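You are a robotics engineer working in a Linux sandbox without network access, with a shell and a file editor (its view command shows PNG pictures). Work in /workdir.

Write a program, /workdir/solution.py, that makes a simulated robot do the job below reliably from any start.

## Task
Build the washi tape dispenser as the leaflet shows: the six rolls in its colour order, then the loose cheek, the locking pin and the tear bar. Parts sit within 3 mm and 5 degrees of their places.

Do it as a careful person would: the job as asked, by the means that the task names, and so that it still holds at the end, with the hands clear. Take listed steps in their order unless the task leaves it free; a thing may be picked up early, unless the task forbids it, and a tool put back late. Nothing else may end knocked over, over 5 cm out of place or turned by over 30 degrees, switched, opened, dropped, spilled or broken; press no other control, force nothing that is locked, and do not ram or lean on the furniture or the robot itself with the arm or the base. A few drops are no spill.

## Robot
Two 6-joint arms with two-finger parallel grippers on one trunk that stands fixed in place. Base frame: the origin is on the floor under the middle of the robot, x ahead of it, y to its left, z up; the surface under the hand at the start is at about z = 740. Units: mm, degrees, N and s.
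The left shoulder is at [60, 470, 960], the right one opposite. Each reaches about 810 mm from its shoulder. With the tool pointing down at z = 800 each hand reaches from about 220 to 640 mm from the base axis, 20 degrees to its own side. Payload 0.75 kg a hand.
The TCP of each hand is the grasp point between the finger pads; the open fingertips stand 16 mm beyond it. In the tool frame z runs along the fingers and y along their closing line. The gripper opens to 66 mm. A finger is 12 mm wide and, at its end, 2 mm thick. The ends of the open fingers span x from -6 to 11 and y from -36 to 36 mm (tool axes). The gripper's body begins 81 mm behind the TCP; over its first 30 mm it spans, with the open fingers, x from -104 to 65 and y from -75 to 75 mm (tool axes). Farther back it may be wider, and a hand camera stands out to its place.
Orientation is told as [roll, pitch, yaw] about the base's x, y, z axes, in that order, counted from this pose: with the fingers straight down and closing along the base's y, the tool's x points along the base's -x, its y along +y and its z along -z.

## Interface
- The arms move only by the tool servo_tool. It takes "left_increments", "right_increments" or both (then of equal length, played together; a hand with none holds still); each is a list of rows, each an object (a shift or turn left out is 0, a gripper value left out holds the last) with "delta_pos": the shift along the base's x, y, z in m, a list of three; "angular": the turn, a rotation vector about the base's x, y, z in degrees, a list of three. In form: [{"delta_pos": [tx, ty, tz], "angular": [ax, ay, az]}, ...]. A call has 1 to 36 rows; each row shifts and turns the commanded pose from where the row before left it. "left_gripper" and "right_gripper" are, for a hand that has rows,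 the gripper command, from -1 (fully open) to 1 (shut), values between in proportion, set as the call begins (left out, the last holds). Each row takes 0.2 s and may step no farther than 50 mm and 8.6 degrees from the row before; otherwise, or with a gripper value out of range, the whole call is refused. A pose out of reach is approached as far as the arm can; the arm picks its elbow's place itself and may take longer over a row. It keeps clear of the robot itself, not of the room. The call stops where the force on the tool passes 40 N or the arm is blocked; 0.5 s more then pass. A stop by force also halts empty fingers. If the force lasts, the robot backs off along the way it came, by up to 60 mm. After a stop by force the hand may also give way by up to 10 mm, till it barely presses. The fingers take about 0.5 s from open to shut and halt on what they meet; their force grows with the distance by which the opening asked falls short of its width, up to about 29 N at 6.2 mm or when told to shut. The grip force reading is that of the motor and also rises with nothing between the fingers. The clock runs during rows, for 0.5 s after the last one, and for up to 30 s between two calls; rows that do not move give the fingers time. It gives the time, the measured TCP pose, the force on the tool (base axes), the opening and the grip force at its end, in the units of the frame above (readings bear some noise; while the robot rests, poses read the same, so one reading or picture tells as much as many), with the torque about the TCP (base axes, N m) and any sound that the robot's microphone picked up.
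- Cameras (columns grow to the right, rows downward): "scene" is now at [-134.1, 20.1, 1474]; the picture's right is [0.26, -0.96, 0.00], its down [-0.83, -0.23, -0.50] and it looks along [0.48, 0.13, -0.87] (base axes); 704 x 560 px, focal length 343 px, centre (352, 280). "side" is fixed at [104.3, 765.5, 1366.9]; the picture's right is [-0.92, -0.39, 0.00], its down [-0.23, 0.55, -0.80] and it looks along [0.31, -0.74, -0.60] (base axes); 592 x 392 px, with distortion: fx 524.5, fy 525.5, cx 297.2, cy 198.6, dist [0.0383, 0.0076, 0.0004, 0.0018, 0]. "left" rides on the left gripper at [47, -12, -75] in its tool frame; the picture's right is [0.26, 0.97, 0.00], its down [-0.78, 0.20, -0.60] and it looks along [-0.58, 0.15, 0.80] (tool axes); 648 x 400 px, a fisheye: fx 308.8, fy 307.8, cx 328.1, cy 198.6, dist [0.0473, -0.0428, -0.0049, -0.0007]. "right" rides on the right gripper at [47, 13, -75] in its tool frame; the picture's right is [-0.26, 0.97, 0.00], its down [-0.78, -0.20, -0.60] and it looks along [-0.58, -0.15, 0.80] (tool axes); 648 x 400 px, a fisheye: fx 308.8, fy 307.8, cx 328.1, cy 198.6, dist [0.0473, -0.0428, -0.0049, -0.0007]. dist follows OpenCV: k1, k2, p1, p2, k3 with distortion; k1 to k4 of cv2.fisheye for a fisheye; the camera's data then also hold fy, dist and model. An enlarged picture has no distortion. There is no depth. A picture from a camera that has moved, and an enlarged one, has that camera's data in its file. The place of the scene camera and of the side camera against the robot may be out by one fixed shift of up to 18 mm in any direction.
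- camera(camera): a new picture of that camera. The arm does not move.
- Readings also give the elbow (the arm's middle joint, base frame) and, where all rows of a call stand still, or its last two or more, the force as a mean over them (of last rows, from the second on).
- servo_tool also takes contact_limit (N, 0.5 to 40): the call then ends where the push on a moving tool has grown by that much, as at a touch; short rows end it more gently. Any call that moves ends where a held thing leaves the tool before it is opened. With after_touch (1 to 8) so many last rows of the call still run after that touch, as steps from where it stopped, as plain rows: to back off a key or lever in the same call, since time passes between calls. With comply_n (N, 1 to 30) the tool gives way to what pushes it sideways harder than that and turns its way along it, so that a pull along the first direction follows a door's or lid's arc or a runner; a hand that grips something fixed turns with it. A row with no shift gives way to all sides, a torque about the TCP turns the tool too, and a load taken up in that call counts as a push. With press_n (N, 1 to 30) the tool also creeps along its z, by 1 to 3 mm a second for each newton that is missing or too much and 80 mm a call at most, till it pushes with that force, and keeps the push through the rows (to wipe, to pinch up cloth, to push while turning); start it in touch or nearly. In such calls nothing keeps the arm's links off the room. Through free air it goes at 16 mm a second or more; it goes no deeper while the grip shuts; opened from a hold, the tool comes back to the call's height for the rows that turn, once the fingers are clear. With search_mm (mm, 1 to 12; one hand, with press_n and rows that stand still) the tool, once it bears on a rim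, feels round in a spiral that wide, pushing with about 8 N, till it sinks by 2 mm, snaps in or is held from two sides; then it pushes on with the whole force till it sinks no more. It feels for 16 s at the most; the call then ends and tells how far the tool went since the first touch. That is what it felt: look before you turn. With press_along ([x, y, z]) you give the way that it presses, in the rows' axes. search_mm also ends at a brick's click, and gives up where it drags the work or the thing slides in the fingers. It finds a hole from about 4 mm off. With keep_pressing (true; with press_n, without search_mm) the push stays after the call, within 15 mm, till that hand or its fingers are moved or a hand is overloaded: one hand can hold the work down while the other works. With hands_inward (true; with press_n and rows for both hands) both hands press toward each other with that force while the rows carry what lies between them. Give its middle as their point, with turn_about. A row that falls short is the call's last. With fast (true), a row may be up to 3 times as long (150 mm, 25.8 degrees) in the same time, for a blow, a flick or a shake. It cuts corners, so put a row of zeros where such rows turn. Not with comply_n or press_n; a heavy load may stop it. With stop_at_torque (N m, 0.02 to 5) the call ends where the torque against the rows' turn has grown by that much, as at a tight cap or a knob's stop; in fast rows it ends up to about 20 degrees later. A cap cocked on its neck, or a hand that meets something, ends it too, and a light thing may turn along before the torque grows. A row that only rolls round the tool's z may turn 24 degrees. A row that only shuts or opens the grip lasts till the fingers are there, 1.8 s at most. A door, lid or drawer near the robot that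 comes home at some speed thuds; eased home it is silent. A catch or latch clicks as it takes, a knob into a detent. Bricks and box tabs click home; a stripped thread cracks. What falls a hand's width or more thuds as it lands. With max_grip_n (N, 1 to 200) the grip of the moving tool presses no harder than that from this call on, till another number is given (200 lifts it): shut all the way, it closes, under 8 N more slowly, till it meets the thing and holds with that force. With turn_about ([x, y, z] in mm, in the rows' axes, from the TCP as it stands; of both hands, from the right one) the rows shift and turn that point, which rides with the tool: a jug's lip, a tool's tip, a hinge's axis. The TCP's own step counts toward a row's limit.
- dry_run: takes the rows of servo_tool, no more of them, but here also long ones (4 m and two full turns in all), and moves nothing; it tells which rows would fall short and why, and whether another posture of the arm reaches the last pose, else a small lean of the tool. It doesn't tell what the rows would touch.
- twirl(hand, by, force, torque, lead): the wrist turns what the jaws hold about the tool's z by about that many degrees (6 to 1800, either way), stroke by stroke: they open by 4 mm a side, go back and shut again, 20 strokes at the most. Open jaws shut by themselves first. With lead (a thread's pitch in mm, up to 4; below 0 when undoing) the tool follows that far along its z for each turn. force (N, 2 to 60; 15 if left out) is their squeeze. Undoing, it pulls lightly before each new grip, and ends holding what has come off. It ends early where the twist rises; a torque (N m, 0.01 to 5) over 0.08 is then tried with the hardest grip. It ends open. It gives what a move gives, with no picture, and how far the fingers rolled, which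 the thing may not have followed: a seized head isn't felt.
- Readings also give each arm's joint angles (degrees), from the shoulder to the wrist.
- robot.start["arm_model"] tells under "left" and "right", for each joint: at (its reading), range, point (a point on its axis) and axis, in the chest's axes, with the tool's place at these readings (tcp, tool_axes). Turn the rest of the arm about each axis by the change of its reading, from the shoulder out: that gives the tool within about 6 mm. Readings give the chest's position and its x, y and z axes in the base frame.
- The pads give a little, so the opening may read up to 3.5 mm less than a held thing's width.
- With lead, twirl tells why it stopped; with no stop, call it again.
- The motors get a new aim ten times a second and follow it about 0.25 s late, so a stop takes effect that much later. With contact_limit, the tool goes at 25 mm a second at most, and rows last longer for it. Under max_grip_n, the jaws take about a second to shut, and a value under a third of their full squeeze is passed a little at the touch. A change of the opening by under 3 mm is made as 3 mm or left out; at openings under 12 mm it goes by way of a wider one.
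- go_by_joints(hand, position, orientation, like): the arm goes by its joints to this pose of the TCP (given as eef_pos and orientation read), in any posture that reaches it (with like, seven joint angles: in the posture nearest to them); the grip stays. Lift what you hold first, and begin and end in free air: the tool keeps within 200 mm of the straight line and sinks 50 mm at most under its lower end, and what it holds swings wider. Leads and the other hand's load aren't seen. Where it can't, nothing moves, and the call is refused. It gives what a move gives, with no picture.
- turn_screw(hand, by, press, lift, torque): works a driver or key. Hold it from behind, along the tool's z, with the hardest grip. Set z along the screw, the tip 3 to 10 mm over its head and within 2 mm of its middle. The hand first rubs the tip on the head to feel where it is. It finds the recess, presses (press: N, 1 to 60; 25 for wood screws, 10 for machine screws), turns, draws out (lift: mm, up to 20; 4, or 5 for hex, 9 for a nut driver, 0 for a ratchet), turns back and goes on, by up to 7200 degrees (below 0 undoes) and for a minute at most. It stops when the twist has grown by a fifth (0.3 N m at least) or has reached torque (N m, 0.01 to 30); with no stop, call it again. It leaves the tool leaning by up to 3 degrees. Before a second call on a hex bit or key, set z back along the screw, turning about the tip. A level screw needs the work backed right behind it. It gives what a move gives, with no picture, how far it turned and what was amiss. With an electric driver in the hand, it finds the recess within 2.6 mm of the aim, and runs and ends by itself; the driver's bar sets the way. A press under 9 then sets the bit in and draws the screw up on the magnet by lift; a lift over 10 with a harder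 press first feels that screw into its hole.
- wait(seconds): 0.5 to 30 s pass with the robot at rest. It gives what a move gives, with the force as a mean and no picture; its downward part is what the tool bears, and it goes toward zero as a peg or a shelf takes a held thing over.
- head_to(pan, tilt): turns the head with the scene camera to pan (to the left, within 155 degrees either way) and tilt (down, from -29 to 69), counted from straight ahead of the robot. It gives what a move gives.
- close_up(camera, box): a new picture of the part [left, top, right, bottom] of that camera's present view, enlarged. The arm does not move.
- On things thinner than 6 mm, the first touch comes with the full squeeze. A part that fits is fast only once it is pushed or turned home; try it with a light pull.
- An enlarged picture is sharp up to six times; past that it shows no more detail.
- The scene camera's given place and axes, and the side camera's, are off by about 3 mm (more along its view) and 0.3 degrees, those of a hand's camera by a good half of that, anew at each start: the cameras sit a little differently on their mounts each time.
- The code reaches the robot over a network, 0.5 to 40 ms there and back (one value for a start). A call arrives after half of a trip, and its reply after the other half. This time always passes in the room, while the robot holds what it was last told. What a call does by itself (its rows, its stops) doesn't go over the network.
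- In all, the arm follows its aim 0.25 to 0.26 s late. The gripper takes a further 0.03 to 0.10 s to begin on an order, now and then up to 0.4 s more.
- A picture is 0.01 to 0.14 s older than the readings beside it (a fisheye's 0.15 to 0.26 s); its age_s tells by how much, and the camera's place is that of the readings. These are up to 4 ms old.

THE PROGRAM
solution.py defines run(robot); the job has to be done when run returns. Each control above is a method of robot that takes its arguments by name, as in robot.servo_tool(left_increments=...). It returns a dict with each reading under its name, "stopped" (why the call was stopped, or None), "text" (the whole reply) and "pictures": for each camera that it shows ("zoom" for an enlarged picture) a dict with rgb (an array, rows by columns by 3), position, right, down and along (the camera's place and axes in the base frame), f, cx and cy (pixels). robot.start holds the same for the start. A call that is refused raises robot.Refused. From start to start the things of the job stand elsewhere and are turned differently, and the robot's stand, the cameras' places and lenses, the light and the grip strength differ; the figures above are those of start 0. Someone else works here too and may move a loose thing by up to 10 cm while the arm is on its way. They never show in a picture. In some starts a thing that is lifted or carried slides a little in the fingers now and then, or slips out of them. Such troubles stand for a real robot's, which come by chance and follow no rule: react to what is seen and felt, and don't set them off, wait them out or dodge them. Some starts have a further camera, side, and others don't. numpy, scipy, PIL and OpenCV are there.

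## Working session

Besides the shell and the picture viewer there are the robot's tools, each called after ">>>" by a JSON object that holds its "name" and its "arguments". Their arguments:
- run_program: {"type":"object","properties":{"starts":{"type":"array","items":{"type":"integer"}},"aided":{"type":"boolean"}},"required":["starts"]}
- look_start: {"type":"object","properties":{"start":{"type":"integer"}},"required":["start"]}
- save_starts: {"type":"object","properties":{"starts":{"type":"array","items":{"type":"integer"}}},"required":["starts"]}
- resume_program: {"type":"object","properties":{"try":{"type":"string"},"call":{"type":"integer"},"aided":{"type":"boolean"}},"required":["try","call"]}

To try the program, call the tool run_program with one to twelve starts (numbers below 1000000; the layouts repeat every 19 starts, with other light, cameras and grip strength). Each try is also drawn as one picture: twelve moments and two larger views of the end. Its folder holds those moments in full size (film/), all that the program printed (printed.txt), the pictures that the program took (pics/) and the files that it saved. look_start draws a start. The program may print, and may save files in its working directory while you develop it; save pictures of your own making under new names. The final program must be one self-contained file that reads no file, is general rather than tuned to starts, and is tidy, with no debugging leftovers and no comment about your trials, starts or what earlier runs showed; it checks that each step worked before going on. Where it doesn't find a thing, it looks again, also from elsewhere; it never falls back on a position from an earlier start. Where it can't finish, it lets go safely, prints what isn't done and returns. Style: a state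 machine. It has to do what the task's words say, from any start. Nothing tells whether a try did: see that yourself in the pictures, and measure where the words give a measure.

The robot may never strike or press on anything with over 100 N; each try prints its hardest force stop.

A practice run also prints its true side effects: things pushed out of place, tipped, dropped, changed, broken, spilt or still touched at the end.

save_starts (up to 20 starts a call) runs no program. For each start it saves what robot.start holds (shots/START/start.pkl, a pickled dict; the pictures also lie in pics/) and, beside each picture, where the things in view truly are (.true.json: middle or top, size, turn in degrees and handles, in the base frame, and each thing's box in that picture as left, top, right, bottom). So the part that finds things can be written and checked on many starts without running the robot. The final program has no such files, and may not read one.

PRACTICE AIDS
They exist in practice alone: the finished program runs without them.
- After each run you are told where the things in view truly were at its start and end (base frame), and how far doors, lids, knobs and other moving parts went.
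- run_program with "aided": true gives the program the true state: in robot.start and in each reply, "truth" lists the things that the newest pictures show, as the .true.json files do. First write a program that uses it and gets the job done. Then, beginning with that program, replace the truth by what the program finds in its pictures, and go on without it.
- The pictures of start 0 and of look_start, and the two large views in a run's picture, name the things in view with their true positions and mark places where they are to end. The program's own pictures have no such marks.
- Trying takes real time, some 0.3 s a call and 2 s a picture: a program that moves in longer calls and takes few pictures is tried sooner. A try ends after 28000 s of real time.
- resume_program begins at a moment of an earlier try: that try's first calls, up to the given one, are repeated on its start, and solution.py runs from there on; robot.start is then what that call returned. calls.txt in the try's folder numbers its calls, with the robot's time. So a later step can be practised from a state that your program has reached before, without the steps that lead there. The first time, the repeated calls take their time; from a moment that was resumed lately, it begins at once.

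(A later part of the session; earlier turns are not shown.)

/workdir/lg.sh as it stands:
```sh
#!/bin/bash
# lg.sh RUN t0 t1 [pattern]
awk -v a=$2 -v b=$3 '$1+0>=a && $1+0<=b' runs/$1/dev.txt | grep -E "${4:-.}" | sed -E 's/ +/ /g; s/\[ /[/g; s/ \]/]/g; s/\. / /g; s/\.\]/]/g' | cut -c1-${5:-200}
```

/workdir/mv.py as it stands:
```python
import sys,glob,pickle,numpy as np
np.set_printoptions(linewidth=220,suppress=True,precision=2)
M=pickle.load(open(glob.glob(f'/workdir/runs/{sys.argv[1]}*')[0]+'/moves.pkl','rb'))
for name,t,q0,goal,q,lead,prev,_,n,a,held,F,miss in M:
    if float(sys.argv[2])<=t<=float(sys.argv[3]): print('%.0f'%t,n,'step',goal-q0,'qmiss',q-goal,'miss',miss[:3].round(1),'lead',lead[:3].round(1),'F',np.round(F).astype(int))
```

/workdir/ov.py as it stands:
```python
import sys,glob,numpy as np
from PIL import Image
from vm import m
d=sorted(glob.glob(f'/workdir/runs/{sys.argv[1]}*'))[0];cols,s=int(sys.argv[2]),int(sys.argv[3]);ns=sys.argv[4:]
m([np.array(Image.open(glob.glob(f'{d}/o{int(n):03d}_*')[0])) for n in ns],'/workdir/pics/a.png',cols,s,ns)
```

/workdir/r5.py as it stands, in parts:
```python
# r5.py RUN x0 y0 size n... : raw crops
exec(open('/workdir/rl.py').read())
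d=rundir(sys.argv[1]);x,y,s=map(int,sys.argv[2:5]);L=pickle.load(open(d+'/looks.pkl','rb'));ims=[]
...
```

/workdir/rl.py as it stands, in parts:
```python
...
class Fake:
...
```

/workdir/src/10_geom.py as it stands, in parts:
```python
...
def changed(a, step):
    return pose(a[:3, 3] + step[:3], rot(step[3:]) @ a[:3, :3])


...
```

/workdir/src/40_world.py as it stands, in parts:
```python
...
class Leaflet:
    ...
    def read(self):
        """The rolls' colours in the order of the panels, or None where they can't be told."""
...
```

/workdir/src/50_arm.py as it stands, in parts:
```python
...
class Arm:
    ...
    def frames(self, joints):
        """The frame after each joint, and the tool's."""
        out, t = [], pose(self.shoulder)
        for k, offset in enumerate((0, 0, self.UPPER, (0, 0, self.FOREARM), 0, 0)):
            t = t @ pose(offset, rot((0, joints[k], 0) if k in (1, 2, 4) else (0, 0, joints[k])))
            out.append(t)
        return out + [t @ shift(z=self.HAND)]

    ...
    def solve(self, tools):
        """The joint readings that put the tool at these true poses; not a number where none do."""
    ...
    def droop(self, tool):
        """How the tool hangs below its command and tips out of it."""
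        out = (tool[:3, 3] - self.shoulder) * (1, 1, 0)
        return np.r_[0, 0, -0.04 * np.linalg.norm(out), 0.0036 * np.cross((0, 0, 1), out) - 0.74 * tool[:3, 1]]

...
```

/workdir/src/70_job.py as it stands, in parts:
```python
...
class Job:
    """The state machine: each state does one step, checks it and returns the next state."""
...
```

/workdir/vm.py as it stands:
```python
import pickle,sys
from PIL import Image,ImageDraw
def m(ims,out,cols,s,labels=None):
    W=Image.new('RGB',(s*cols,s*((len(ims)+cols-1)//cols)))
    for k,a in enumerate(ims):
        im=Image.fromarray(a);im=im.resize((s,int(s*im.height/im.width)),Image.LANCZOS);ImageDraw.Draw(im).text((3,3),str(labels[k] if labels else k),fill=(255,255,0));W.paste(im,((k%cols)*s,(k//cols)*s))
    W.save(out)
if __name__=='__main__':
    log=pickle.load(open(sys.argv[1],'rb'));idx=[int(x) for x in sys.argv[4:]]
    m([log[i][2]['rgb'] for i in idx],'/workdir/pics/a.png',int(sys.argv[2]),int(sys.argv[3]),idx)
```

View /workdir/pics/a.png

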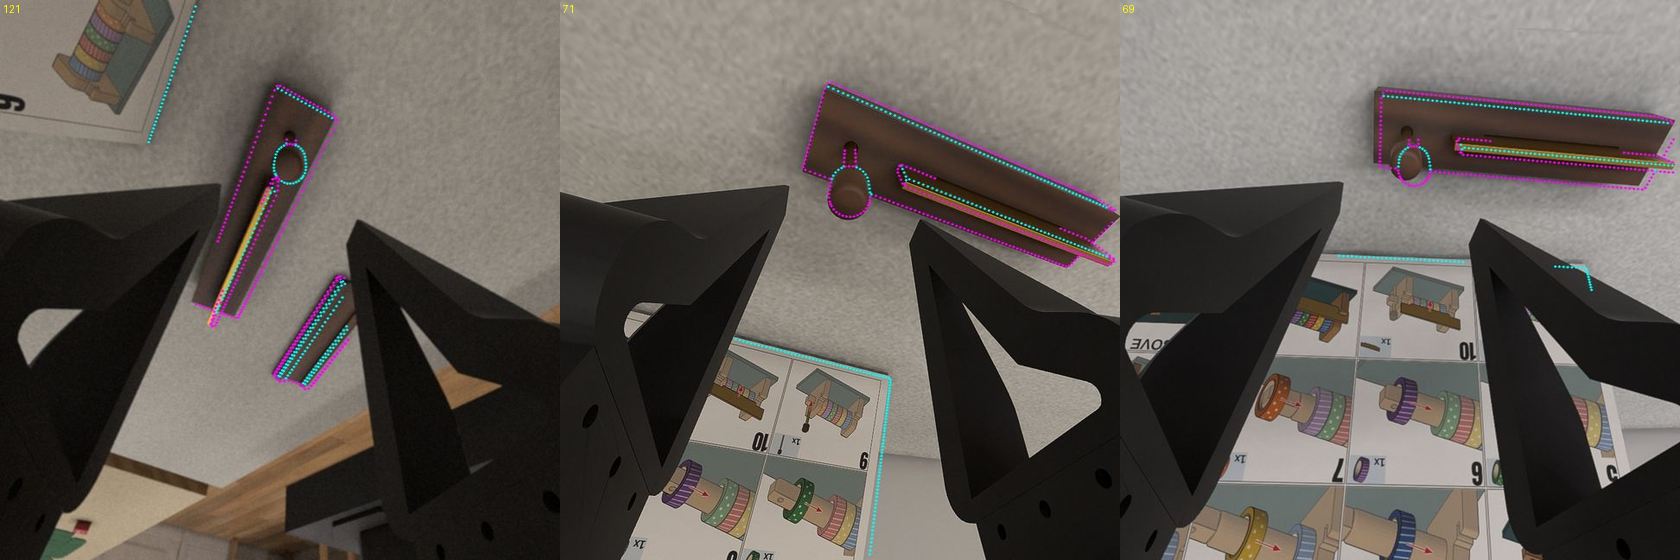

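```bash
cd /workdir; for s in 6 8 10; do grep inspect runs/020_start$s/dev.txt | sed -E 's/ +/ /g; s/\[ /[/g; s/ \]/]/g; s/\. / /g; s/\.\]/]/g; s/ roll//g' | awk 'NR>=7' | cut -c1-260 | head -6; done; python3 - <<'E'
import glob,numpy as np,subprocess,re
from PIL import Image
from vm import m
L=[]
for s,t in ((6,1149),(8,1188),(10,1084)):
    ls=[l.split() for l in open(f'runs/020_start{s}/dev.txt') if ' inspect ' in l]
    i=[i for i,l in enumerate(ls) if float(l[0])>=t][0]
    L+=[(s,int(ls[i-1][2])),(s,int(ls[i][2]))]
print(L)
m([np.array(Image.open(glob.glob(f'runs/020_start{r}/o{n:03d}_*')[0]))[90:470,130:570] for r,n in L[::2]+L[1::2]],'pics/a.png',3,560,[str(n) for r,n in L[::2]+L[1::2]])
E
```

```text
 523.4 inspect 52 blue [0.8 0.5 -0.5] yellow [-0.4 0.1 -0] red [0.4 -0.1 -0.2] green [-0.3 0.3 0.1] purple [-1.2 -0.7 1.9]
 579.9 inspect 58 blue [0.5 0.2 -0.6] yellow [-0.1 -0.1 -0.3] red [-1.3 -0.1 -0.4] green [-0.4 0.2 -0.1] purple [-1.1 -0.1 0.1]
 653.7 inspect 67 blue [0.3 0.1 -0.4] yellow [-0.3 -0.1 -0.1] red [-1.9 -0.1 -0.5] green [-1.2 0.2 -0.3] purple [0.7 0.2 -0.6] orange [0.9 -0.3 0.8]
 732.2 inspect 76 blue [0.3 0.1 -0.3] yellow [-0.5 -0.1 -0.2] red [-1.9 -0.1 -0.4] green [-1.1 0.2 -0.3] purple [0.8 -0 -0.7] orange [0.5 -0.4 0.6] cheek [-0.6 -0.3 1.5]
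 822.1 inspect 87 blue [0.2 0.2 -0.3] yellow [-0.5 -0.1 -0.2] red [-0.2 -0.1 -0.5] green [-1.1 0.2 -0.4] purple [0.7 -0 0.1] orange [0 0.2 -0.5] cheek [0.1 0.5 -0.6] pin [-1.4 0.3 2.1] OFF
 872.5 inspect 92 blue [0.2 0.2 -0.3] yellow [-0.6 -0.1 -0.2] red [-0.8 -0.1 -0.5] green [-1.7 -0 -0.4] purple [0.8 -0.1 0.2] orange [-0.1 0.1 -0.5] cheek [0.1 0.4 -0.6] pin [1.7 1.2 1.1]
 573.7 inspect 52 blue [0.7 0.2 0.4] yellow [0.1 0.1 0.5] red [-0.6 0.2 0.5] green [-0.9 0.2 0.4] purple [-1 0.1 0.9]
 676.5 inspect 60 blue [0.9 0.2 0.5] yellow [0.2 0.1 0.5] red [-0.4 0.2 0.5] green [0.1 0.1 0.5] purple [-0 -0.1 0.2] orange [0.6 0 0.1]
 765.6 inspect 69 blue [0.7 0.2 0.4] yellow [0.1 0.1 0.4] red [-0.5 0.3 0.4] green [-0.4 0.1 0.5] purple [-1 -0.1 0.1] orange [0.2 0.1 -0.2] cheek [-1 -0.3 0.5]
 796.3 inspect 72 blue [0.6 0.2 0.4] yellow [-0.1 0.1 0.3] red [-0.6 0.3 0.4] green [-0.4 0.1 0.5] purple [-1.1 -0 0.1] orange [0.1 0.1 -0.2] cheek [-1 -0.3 0.5]
 889.8 inspect 83 blue [0.5 -0 0.6] yellow [-0.2 0 0.4] red [-1.1 0.2 0.6] green [-0.5 -0.1 0.9] purple [0.1 -0 -0.1] orange [0.4 -0 -0.2] cheek [-0.3 -0.4 -0.2] pin [-1.7 0.9 2.9] OFF
 995.3 inspect 88 blue [0.4 0 0.5] yellow [-0.3 0 0.4] red [-1.2 0.1 0.7] green [-0 -0.1 0.7] purple [-0.1 -0.2 -0.4] orange [-0.4 -0.1 -0.5] cheek [-0.1 -0.5 -0.8] pin [0.5 -0.2 1.4]
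 533.8 inspect 51 blue [0 0.1 0.3] yellow [-0.1 0.1 0.5] red [-1.3 -0.1 0.3] green [0.3 -0 0.4] purple [0.7 0.7 1.2]
 611.6 inspect 59 blue [0 0.2 0.3] yellow [-0.5 0.2 0.2] red [-0.4 -0.2 -0.1] green [-0.5 0 0.2] purple [-0.9 -0.2 -0.3] orange [0.7 0.7 1.3]
 695.5 inspect 68 blue [-0 0.2 0.3] yellow [-0.5 0.2 0.2] red [-0.7 -0.3 0.1] green [-0.6 -0.1 0.5] purple [0.1 -0 0.4] orange [0.2 0 0.3] cheek [0.1 0.7 0.6]
 722.4 inspect 70 blue [-0.1 0.2 0.3] yellow [-0.6 0.2 0.2] red [-0.8 -0.2 0] green [-0.6 -0 0.4] purple [-0.2 0 0.3] orange [0.1 0.1 0.3] cheek [0 0.7 0.6]
 771.2 inspect 74 blue [-0.1 0.2 0.3] yellow [-0.6 0.2 0.2] red [-0.8 -0.2 0] green [-0.7 0 0.4] purple [-0.4 0.1 0.3] orange [0 0.1 0.2] cheek [-0 0.7 0.6]
 863.4 inspect 80 blue [-0.2 0.2 0.3] yellow [-0.6 0.2 0.2] red [-0.9 -0.1 0] green [-0.7 0.1 0.3] purple [-0.6 0.1 0.3] orange [-0 0.1 0.2] cheek [-0 0.7 0.6]
[(6, 92), (6, 132), (8, 88), (8, 112), (10, 91), (10, 105)]
```

View /workdir/pics/a.png

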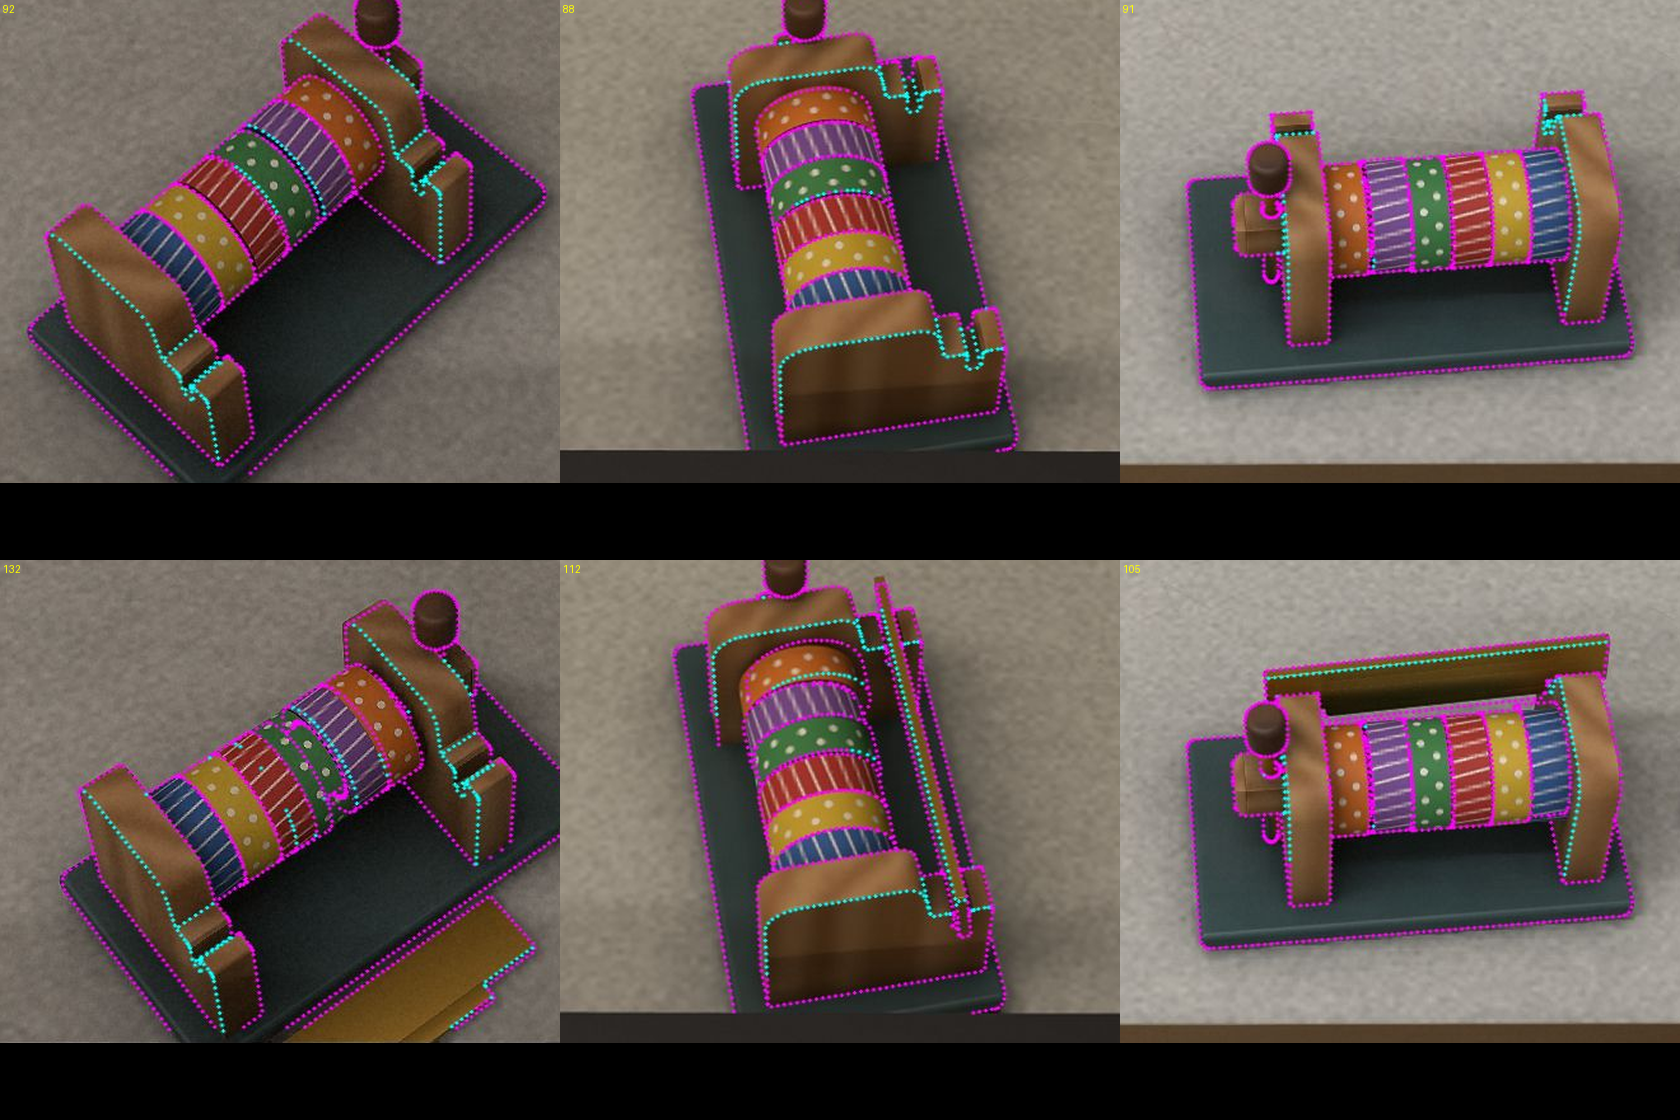

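```bash
cd /workdir; ./lg.sh 020_start10 964 1085 'look|inspect' 400 | sed -E 's/blue roll.*pin/pin/' | cut -c1-190; ./lg.sh 020_start5 1843 2025 'look|feel F|inspect' 400 | sed -E 's/blue roll.*pin/pin/' | cut -c1-190;  python3 ov.py 020_start10 3 500 92 93 94
```

```text
 964.1 inspect 91 pin [0.6 0.6 0.7]
 973.4 look 92 c669 | tear bar 0.99/778 [1.8 10.2 6.9 1.6 -1.6 0] w 40.3
 975.7 look 93 c671 | tear bar 0.99/1026 [-2.1 1.3 -1 0.2 -1.8 -0.2] w 40.3
 991.2 look 94 c685 | tear bar 0.98/613 [-0.6 -1 2.6 -6.4 -4.3 -0.7] w 3.4
 998.2 look 95 c687 | tear bar 0.88/568 [-0.6 0.6 1.9 -0.2 -2.7 0.3] | stand 0.59/299 [-5 -2.6 4 -2.2 0 -0.5] at [-19.5 -38.8 94.5] w 3.4
1010.5 look 96 c698 | tear bar 0.95/309 [-0.1 0.1 0.2 0 -0.3 -0] | stand 0.92/555 [-3.5 -1.1 2.7 -0.3 -2.4 -0] at [-13.1 -29.9 69.5] w 3.4
1016.9 look 97 c704 | tear bar 0.96/348 [-0.1 -0.2 0.3 0 0.3 0] | stand 0.91/559 [-0.9 0.2 0.1 0.1 -0.6 0.1] at [-14.9 -33.2 69.8] w 3.4
1022.3 look 98 c709 | tear bar 0.92/307 [-0.1 0 0.2 -0 0.1 0] | stand 0.83/591 [-0 -1 0.4 -0.2 -0.2 0.1] at [-12.9 -31.6 66.9] w 3.4
1028.8 look 99 c715 | tear bar 0.91/295 [0 0.1 -0.1 0 0.6 -0.1] | stand 0.88/605 [-0.5 0.6 -0.6 0.1 -0.2 -0] at [-11.8 -31.5 58.3] w 3.4
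1035.0 look 100 c721 | tear bar 0.89/306 [-0 0.1 -0 0 0.1 -0.1] | stand 0.90/605 [-0.3 -0.1 0.6 0 -0.3 -0] at [-13 -30.5 52.1] w 3.4
1043.7 look 101 c729 | tear bar 0.91/549 [0 -0.2 -0 -0.1 0.3 0.4] | stand 0.89/592 [-0.3 0.3 0.2 -0.2 -0.1 -0] at [-12.2 -30.1 44.3] w 3.4
1049.1 look 102 c734 | tear bar 0.92/566 [0 0 -0.3 -0.1 -0.1 0.3] | stand 0.88/583 [-0 -0 0.1 -0.1 -0.1 -0] at [-13.4 -29.9 44] w 3.4
1055.4 look 103 c740 | tear bar 0.91/334 [0 -0.1 -0.1 -0 -0.1 0.1] | stand 0.89/583 [-0.3 -0.2 0.1 -0.1 -0 0] at [-14 -29.8 43.9] w 3.4
1061.7 look 104 c746 | tear bar 0.90/337 [0 -0.1 -0 0.1 -0.4 -0.2] | stand 0.88/580 [-0.1 0.1 -0 -0.1 -0 -0] at [-12.7 -29.4 45] w 3.4
1084.0 inspect 105 pin [1.1 0.6 0.7] tear bar [-2.2 0.2 2.5] OFF
1084.0 inspect 106 pin [1 0.6 0.7] tear bar [-2.4 0 3.7] OFF
1084.0 inspect 108 pin [1 0.6 0.7] tear bar [-2.5 0.1 3.9] OFF
1084.0 inspect 110 pin [0.9 0.6 0.7] tear bar [-2.5 0.2 4] OFF
1843.1 inspect 181 pin [0.5 0.5 0.8]
1856.0 look 182 c1392 | tear bar 0.99/839 [0.2 0.7 -0.4 0.1 -1.3 0.1] w 40.0
1859.4 look 183 c1395 | tear bar 0.99/1035 [-0.2 -0.7 -0 0.2 -2.6 -0.2] w 40.0
1877.4 feel False 6 [-1.6 1 -9.6 -0.1 0.6 0.3] F [6.3, -1.4, -1.2]
1887.9 feel False 7 [1.1 -1.1 -3.1 0.2 -0.1 0] F [-9.0, 0.9, 1.3]
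1904.3 inspect 184 pin [0.5 0.4 0.8]
1917.7 look 186 c1432 | tear bar 0.98/861 [-0.3 0 0.7 0 -1 -0.2] w 40.3
1920.9 look 187 c1435 | tear bar 0.79/510 [1 0.1 -2.2 0.6 -0.1 0.1] w 40.3
1943.4 look 188 c1455 | tear bar 0.98/648 [0 0.2 -0 -6.2 -0.5 -2.6] w 3.4
1959.7 look 189 c1458 | tear bar 0.98/653 [0.1 0.5 -0.1 -0.1 0.8 -0.2] | stand 0.87/416 [0.2 1.1 -2 0.5 0.1 0.3] at [-8.8 -34.2 99.3] w 3.4
1967.3 look 190 c1465 | tear bar 0.96/408 [-0 0 0.1 0 0.4 -0] | stand 0.87/296 [1.1 0.5 -0 -0.2 0.3 -0] at [-11 -31.4 67.2] w 3.4
1970.3 look 191 c1468 | tear bar 0.98/414 [0 0.1 -0.1 0 0.4 -0] | stand 0.89/288 [-0.3 -0.2 0.1 0.1 -0 0.1] at [-12.3 -32.6 68] w 3.4
1976.8 look 192 c1474 | tear bar 0.97/410 [-0.1 0.1 0.2 0 0.7 -0] | stand 0.87/244 [0 0.1 -0.3 -0.1 0.1 0.1] at [-12 -32.7 58.6] w 3.4
1983.2 look 193 c1480 | tear bar 0.97/640 [-0 -0 0.1 -0.1 -0 0.3] | stand 0.93/230 [-0.1 0.4 -0.2 -0 0.2 -0.1] at [-13.4 -32.7 50.1] w 3.4
1988.5 look 194 c1485 | tear bar 0.97/408 [-0.1 -0 0.3 0.1 -1.5 -0.2] | stand 0.93/231 [0.3 -1 0.3 -0.1 0.2 0.1] at [-14.1 -33.7 44.6] w 3.4
1993.9 look 195 c1490 | tear bar 0.97/401 [0 0.1 -0 0 0.1 -0.1] | stand 0.92/238 [-0.4 -1.1 -0.4 0.1 -0.1 0.2] at [-13.8 -33.5 43.2] w 3.4
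1999.3 look 196 c1495 | tear bar 0.97/404 [-0 -0.1 0.1 0 0.1 -0.1] | stand 0.95/239 [-0.3 -1.2 0.1 -0 -0 0.3] at [-14 -33.5 43.6] w 3.4
2007.0 feel False 5 [15 6 -12.2 0.9 -0.5 0.7] F [-1.5, 1.3, -0.2]
2021.5 inspect 197 pin [0.3 0.6 0.6] tear bar [-0.8 -0.3 -0.2]
```

View /workdir/pics/a.png

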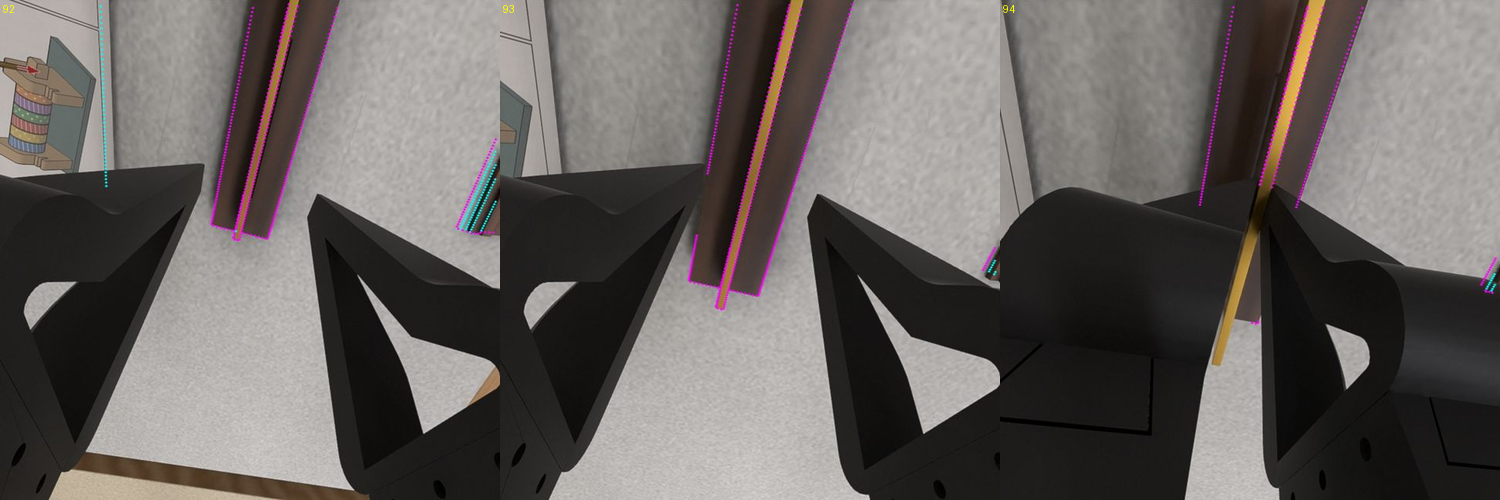

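```bash
cd /workdir; sed -i "s#glob.glob(f'/workdir/runs/{sys.argv\[1\]}\*')\[0\]#sorted(glob.glob(f'/workdir/runs/{sys.argv[1]}*'))[0]#" mv.py; cat mv.py; python3 mv.py 020_start5 1858 1890 | cut -c1-170; echo; python3 mv.py 020_start5 1983 2012 | cut -c1-170
```

```text
import sys,glob,pickle,numpy as np
np.set_printoptions(linewidth=220,suppress=True,precision=2)
M=pickle.load(open(sorted(glob.glob(f'/workdir/runs/{sys.argv[1]}*'))[0]+'/moves.pkl','rb'))
for name,t,q0,goal,q,lead,prev,_,n,a,held,F,miss in M:
    if float(sys.argv[2])<=t<=float(sys.argv[3]): print('%.0f'%t,n,'step',goal-q0,'qmiss',q-goal,'miss',miss[:3].round(1),'lead',lead[:3].round(1),'F',np.round(F).astype(int))
1858 4 step [-0.75  8.56 -8.68 -0.24  4.37 -0.72] qmiss [-0.14 -0.85  1.91 -0.26 -0.94  0.06] miss [-3.4 -1.9 -1.1] lead [  2.   -2.6 -14.9] F [-11   1   0]
1859 1 step [ 0.13  0.57 -1.35  0.28  0.42  0.01] qmiss [ 0.09  0.08 -0.06 -0.11 -0.12  0.07] miss [ 0.6  0.5 -0.4] lead [  4.1  -1.4 -14.3] F [-10   1   0]
1861 1 step [-0.06  1.91 -2.62 -0.03  1.9  -0.38] qmiss [-0.01 -0.53  1.03  0.02 -0.5   0.08] miss [-1.5  0.1  0. ] lead [  3.7  -1.7 -14. ] F [-10   1   0]
1862 1 step [-0.06  2.42 -3.61 -0.05  2.26 -0.45] qmiss [ 0.02 -0.3   0.71  0.08 -0.51  0.07] miss [-0.4  0.6 -0.6] lead [  4.1  -1.7 -14. ] F [-11   0   0]
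1863 1 step [-0.09  2.36 -3.61 -0.13  2.44 -0.46] qmiss [-0.05  0.29 -0.43 -0.09  0.36  0.14] miss [-0.4 -0.8 -0.7] lead [  4.2  -1.9 -13.8] F [-9  0  0]
1864 1 step [-0.02  1.97 -2.9   0.04  1.77 -0.58] qmiss [-0.04 -0.21  0.4   0.09 -0.14  0.32] miss [-0.6 -0.   0.1] lead [  4.4  -1.7 -13.6] F [-11   1   1]
1866 1 step [-0.03  2.89 -4.57 -0.16  2.72 -0.84] qmiss [-0.12 -0.18  0.43 -0.06 -0.14 -0.09] miss [-0.9 -1.4 -0.3] lead [  4.5  -1.7 -13.6] F [-11   1   1]
1867 1 step [ 0.12 -0.07  0.06  0.07 -0.21  0.15] qmiss [ 0.09  0.29 -1.58  0.15  1.05 -0.07] miss [1.9 1.2 5. ] lead [  4.8  -1.3 -13.5] F [-6  0 -2]
1868 1 step [-0.1  -0.49  1.97 -0.14 -1.33  0.12] qmiss [ 0.01  0.36  0.1   0.14 -0.38  0.06] miss [-0.1  0.6 -4.4] lead [  4.5  -1.5 -14.5] F [12 -2 -1]
1869 1 step [-0.01 -0.62  0.41 -0.12  0.    0.  ] qmiss [ 0.    0.56 -0.52  0.12  0.09 -0.02] miss [ 0.2  0.4 -3.1] lead [  4.5  -1.6 -13.5] F [ 5 -1 -3]
1872 1 step [ 0.   -0.29 -0.31  0.    0.59 -0.11] qmiss [ 0.04  0.32 -0.99 -0.05  0.51  0.12] miss [1.2 0.1 1.7] lead [  4.4  -1.8 -12.5] F [-2  0 -3]
1873 1 step [-0.04 -0.77  0.98  0.06 -0.14 -0.19] qmiss [ 0.01  0.5  -0.55 -0.03  0.34  0.18] miss [-0.4  0.  -2.2] lead [  4.1  -1.8 -13. ] F [-3  0 -3]
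1874 1 step [-0.01 -0.56  0.66  0.03 -0.42 -0.17] qmiss [ 0.04  0.52 -1.87 -0.07  1.13 -0.22] miss [1.8 0.  4.3] lead [  4.2  -1.8 -12.4] F [-6  1 -2]
1875 1 step [-0.05 -0.7   2.23  0.08 -1.39  0.26] qmiss [-0.09  0.37  0.24  0.22 -0.12 -0.36] miss [-1.6  0.  -5.1] lead [  3.8  -1.8 -13.3] F [13 -1 -4]
1876 1 step [ 0.08 -0.62  0.26 -0.2  -0.23  0.41] qmiss [ 0.13  0.35 -0.21 -0.15  0.25 -0.11] miss [-0.9  0.8 -2.4] lead [  4.1  -1.8 -12.3] F [10 -1 -2]
1879 1 step [-0.14  0.1   0.59  0.18 -1.27  0.35] qmiss [ 0.04 -0.32  0.85 -0.01 -0.29  0.15] miss [-1.4  0.6 -1. ] lead [  4.1  -1.8 -13. ] F [-1  1  4]
1881 1 step [ 0.11 -0.3  -0.63 -0.02  0.95 -0.07] qmiss [ 0.07  0.29 -1.29  0.05  0.65  0.1 ] miss [2.1 0.6 3.6] lead [  4.5  -2.  -12.7] F [-1  0 -3]
1882 1 step [-0.07 -0.5   1.71 -0.03 -0.95 -0.05] qmiss [ 0.07  0.06  0.09  0.02 -0.05  0.01] miss [-0.3  0.8 -1.1] lead [  4.   -2.1 -13.6] F [ 2  0 -2]
1884 1 step [ 0.05 -0.42 -0.6  -0.03  0.89 -0.07] qmiss [-0.06  0.45 -2.56 -0.03  1.36 -0.05] miss [ 3.7 -1.1  8.5] lead [  4.1  -2.3 -13.2] F [ 3  0 -1]
1885 1 step [ 0.05 -0.75  3.16  0.05 -1.81  0.12] qmiss [ 0.03  0.36 -0.   -0.08 -0.33  0.11] miss [ 0.2  0.  -3.7] lead [  3.7  -2.2 -14.2] F [12 -1 -2]
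1886 1 step [-0.04 -0.57  0.42  0.09  0.01 -0.06] qmiss [-0.11  0.35 -0.17  0.15  0.04 -0.07] miss [-0.6 -0.6 -2.8] lead [  3.6  -2.2 -13.2] F [12 -1 -1]
1887 1 step [ 0.11 -0.37  0.22 -0.15 -0.08  0.08] qmiss [-0.08  0.33 -0.22  0.13  0.28 -0.27] miss [-1.1 -0.2 -2.3] lead [  3.8  -2.1 -12.3] F [ 1 -1 -3]
1890 3 step [ 0.56 -0.7  -3.68 -0.22  4.48 -0.15] qmiss [-0.01  1.16 -6.39 -0.    3.12 -0.67] miss [ 7.4 -0.6 20.9] lead [  4.1  -2.3 -13.2] F [ 1 -1  1]

1983 1 step [ 0.14  0.08  0.08 -0.12  0.07  0.26] qmiss [-0.14 -0.06  0.06  0.13 -0.16  0.15] miss [-0.8 -0.8  0.4] lead [  0.9  -4.7 -14.3] F [ 0 -6  5]
1985 1 step [ 0.04  0.72 -0.11  0.36 -0.24 -1.11] qmiss [-0.06 -0.33 -0.02  0.09 -0.25 -0.27] miss [ 0.1 -1.9  3.2] lead [  1.2  -4.4 -14.4] F [-2  2  1]
1986 1 step [ 0.06  0.34  0.01 -0.1   0.26  0.27] qmiss [-0.04 -0.28  0.1   0.04 -0.39 -0.32] miss [-0.1 -1.6  2.2] lead [  1.1  -3.9 -15.2] F [-1 -2  1]
1987 1 step [ 0.04  0.28 -0.1  -0.04  0.39  0.32] qmiss [-0.08 -0.19 -0.05  0.05 -0.15 -0.28] miss [-0.3 -1.6  2.1] lead [  1.2  -3.4 -15.9] F [-2  0  0]
1988 1 step [ 0.09  0.19  0.05 -0.05  0.15  0.28] qmiss [-0.15 -0.19  0.33  0.03 -0.3  -0.07] miss [-1.5 -0.3  0.2] lead [  1.3  -2.9 -16.5] F [-1 -5  2]
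1990 1 step [-0.38 -0.33  1.13  2.04 -0.87 -1.45] qmiss [-0.09  0.32 -0.27 -0.3   0.11 -0.18] miss [-1.4 -0.7 -1.9] lead [  1.7  -2.9 -16.5] F [  2 -10  -3]
1992 1 step [ 0.1  -0.31  0.26  0.28 -0.11  0.19] qmiss [-0.09  0.24 -0.16 -0.26  0.01 -0.15] miss [-1.4 -0.6 -1.7] lead [  2.1  -2.6 -16. ] F [  0 -10  -4]
1993 1 step [ 0.09 -0.24  0.16  0.26 -0.01  0.16] qmiss [-0.1   0.22 -0.15 -0.25  0.1   0.04] miss [-1.4 -0.3 -1.6] lead [  2.5  -2.4 -15.4] F [  1 -10  -4]
1994 1 step [ 0.1  -0.22  0.14  0.24 -0.1  -0.03] qmiss [-0.13  0.03  0.17  0.01 -0.1  -0.09] miss [-1.3  0.2 -1.1] lead [  3.   -2.3 -15. ] F [  0 -12  -3]
1996 1 step [ 0.31 -0.42  0.45 -0.16 -0.41  0.6 ] qmiss [-0.14  0.15 -0.06 -0.16 -0.05 -0.1 ] miss [-1.6 -0.7 -1.3] lead [  3.4  -2.4 -14.7] F [  1 -12  -4]
1997 1 step [ 0.14 -0.15  0.06  0.16  0.06  0.1 ] qmiss [-0.18 -0.07  0.37  0.06 -0.29 -0.04] miss [-1.8  0.2 -1. ] lead [  3.8  -2.2 -14.3] F [  0 -12  -4]
1998 1 step [ 0.18  0.08 -0.37 -0.06  0.29  0.04] qmiss [-0.19 -0.08  0.38  0.06 -0.29 -0.05] miss [-1.9  0.2 -1. ] lead [  4.4  -2.2 -14. ] F [-2 -4 -1]
1999 1 step [ 0.19  0.08 -0.38 -0.06  0.29  0.05] qmiss [-0.15 -0.08  0.35 -0.02 -0.29  0.01] miss [-1.7  0.2 -1. ] lead [  5.   -2.3 -13.6] F [-4 -1  0]
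2003 1 step [-0.39 -0.55 -0.   -0.26  0.48  0.06] qmiss [0.27 0.09 0.04 0.25 0.35 0.32] miss [ 2.7  2.7 -0.7] lead [  5.5  -2.3 -13.3] F [ 0 -4 -3]
2004 1 step [-0.27 -0.08 -0.07 -0.26 -0.34 -0.32] qmiss [ 0.38  0.06 -0.42  0.19  0.53  0.24] miss [4.2 1.2 1.7] lead [  4.8  -3.  -13.2] F [ 1  0 -3]
2005 1 step [-0.38 -0.05  0.4  -0.2  -0.51 -0.24] qmiss [ 0.37 -0.03 -0.01  0.07  0.32  0.03] miss [3.2 2.4 0.4] lead [  3.9  -3.3 -13.5] F [ 3 -8 -2]
2006 1 step [-0.37  0.04  0.   -0.07 -0.31 -0.03] qmiss [ 0.31 -0.05  0.07  0.2  -0.06 -0.07] miss [3.  1.2 0.3] lead [  3.1  -3.9 -13.6] F [ 0 -2  1]
2009 4 step [-2.58 -3.78 -0.48 -1.69  3.78  0.37] qmiss [ 0.71  0.45 -0.92  0.    1.01  0.72] miss [6.7 2.  0.6] lead [  5.5  -2.3 -13.3] F [ 0  0 -3]
2010 1 step [-0.69 -0.34  0.74 -0.1  -0.89 -0.73] qmiss [ 0.2   0.15  0.01  0.05  0.35 -0.04] miss [ 1.7  2.2 -1.3] lead [  1.5  -3.5 -13.7] F [ 2 -7 -2]
```

```bash
cd /workdir; cat load.py; cat > m6.py <<'E'
exec(open('/workdir/rl.py').read())
np.set_printoptions(precision=2,suppress=True,linewidth=200)
job=Job(Fake(0));A={a.name:a for a in job.arms}
rows=[]
for r in sorted(glob.glob('runs/020_*')):
    for name,t,q0,goal,q,lead,prev,_,n,a,held,F,miss in pickle.load(open(r+'/moves.pkl','rb')):
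        if n!=1: continue
        arm=A[name];arm.bias[:]=0
        way=np.where(np.abs(goal-q0)>arm.STILL,np.sign(goal-q0),0);play=way*(arm.PLAY+(0,0.47*np.sin(np.radians(goal[1])),0,0,0,0))
        f=lambda j:(lambda T:arm.solve(changed(T,lead-arm.droop(T))))(arm.frames(j)[-1])
        qc=f(goal+play);e=qc-(f(goal)+play)
        rows.append(np.r_[goal,q-goal,e,qc-q,way,np.linalg.norm(miss[:3]),t,r.endswith('t5')])
        if r.endswith('t5') and 1865<t<1888: print('%.0f'%t,goal[1:3],'miss',(q-goal)[1:3],'e',e[1:3],'cmd-q',(qc-q)[[1,2,4]],way[1:3])
R=np.array(rows);R=R[np.isfinite(R).all(1)];np.save('m6.npy',R)
for lo,hi in((0,40),(40,50),(50,60),(60,75),(75,90),(90,170)):
    s=R[(R[:,2]>=lo)&(R[:,2]<hi)]
    if len(s)>5: print(lo,hi,len(s),'median miss',np.median(s[:,30]).round(2),'p90',np.percentile(s[:,30],90).round(2),'sd qmiss',s[:,6:12].std(0),'sd e',s[:,14].std().round(2),'corr',np.corrcoef(s[:,8],s[:,14])[0,1].round(2))
E
python3 m6.py
```

```text
import glob,pickle,time,sys
for f in sorted(glob.glob('/workdir/src/[1-8]*.py')): exec(compile(open(f).read(),f,'exec'))
from PIL import Image
from vm import m as montage
np.set_printoptions(linewidth=200,suppress=True,precision=2)
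def overlay(v,things,wanted=None,s=1):
    im=cv2.resize(v.rgb,None,fx=s,fy=s,interpolation=cv2.INTER_CUBIC)
    for c in v.contours(things,wanted or things):
        for p,pl in zip(v.project(apply(c.thing.pose,c.model)),c.plain): cv2.circle(im,tuple(np.round(((p+.5)*s-.5)*8).astype(int).tolist()),7,(0,255,255) if pl else(255,0,255),-1,cv2.LINE_AA,3)
    return im
1866 [67.88 28.02] miss [-0.18  0.43] e [-0.09  0.2 ] cmd-q [ 0.22 -0.3  -0.57] [ 1. -1.]
1867 [67.63 28.51] miss [ 0.29 -1.58] e [ 0.09 -0.19] cmd-q [-2.56  2.15 -2.03] [-1.  1.]
1868 [67.44 28.9 ] miss [0.36 0.1 ] e [ 0.09 -0.18] cmd-q [-2.68  0.74 -0.78] [-1.  1.]
1869 [67.18 29.41] miss [ 0.56 -0.52] e [ 0.09 -0.19] cmd-q [-2.93  1.29 -0.89] [-1.  1.]
1872 [67.49 27.79] miss [ 0.32 -0.99] e [ 0.14 -0.29] cmd-q [-2.78  0.77 -1.01] [-1. -1.]
1873 [67.05 27.78] miss [ 0.5  -0.55] e [ 0.1  -0.21] cmd-q [-3.03  1.56 -1.47] [-1.  1.]
1874 [66.99 27.89] miss [ 0.52 -1.87] e [ 0.11 -0.22] cmd-q [-3.18  3.01 -2.35] [-1.  1.]
1875 [66.81 28.26] miss [0.37 0.24] e [ 0.11 -0.23] cmd-q [-3.12  1.24 -1.3 ] [-1.  1.]
1876 [66.56 28.75] miss [ 0.35 -0.21] e [ 0.11 -0.22] cmd-q [-3.14  1.6  -1.64] [-1.  1.]
1879 [67.01 29.64] miss [-0.32  0.85] e [-0.09  0.2 ] cmd-q [ 0.08  0.69 -1.07] [1. 1.]
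1881 [66.44 29.47] miss [ 0.29 -1.29] e [ 0.13 -0.26] cmd-q [-2.68  1.   -1.15] [-1. -1.]
1882 [66.23 29.89] miss [0.06 0.09] e [ 0.09 -0.19] cmd-q [-2.55  0.93 -1.12] [-1.  1.]
1884 [65.87 29.38] miss [ 0.45 -2.56] e [ 0.12 -0.24] cmd-q [-2.87  2.43 -1.94] [-1. -1.]
1885 [65.57 29.99] miss [ 0.36 -0.  ] e [ 0.08 -0.17] cmd-q [-2.84  1.14 -0.91] [-1.  1.]
1886 [65.35 30.41] miss [ 0.35 -0.17] e [ 0.1  -0.21] cmd-q [-2.88  1.22 -0.9 ] [-1.  1.]
1887 [65.33 30.46] miss [ 0.33 -0.22] e [ 0.09 -0.19] cmd-q [-2.97  1.32 -1.4 ] [-1.  1.]
0 40 99 median miss 2.13 p90 4.5 sd qmiss [0.06 0.46 0.86 0.11 0.56 0.23] sd e 0.18 corr 0.52
40 50 155 median miss 1.92 p90 4.58 sd qmiss [0.13 0.25 0.49 0.16 0.4  0.19] sd e 0.1 corr 0.42
50 60 682 median miss 1.58 p90 3.67 sd qmiss [0.08 0.23 0.39 0.15 0.32 0.2 ] sd e 0.07 corr 0.41
60 75 1023 median miss 1.37 p90 3.87 sd qmiss [0.16 0.2  0.3  0.18 0.27 0.23] sd e 0.05 corr 0.35
75 90 918 median miss 1.54 p90 4.39 sd qmiss [0.1  0.2  0.25 0.16 0.25 0.21] sd e 0.03 corr 0.33
90 170 964 median miss 1.48 p90 4.48 sd qmiss [0.11 0.22 0.2  0.23 0.23 0.27] sd e 0.02 corr -0.24
```

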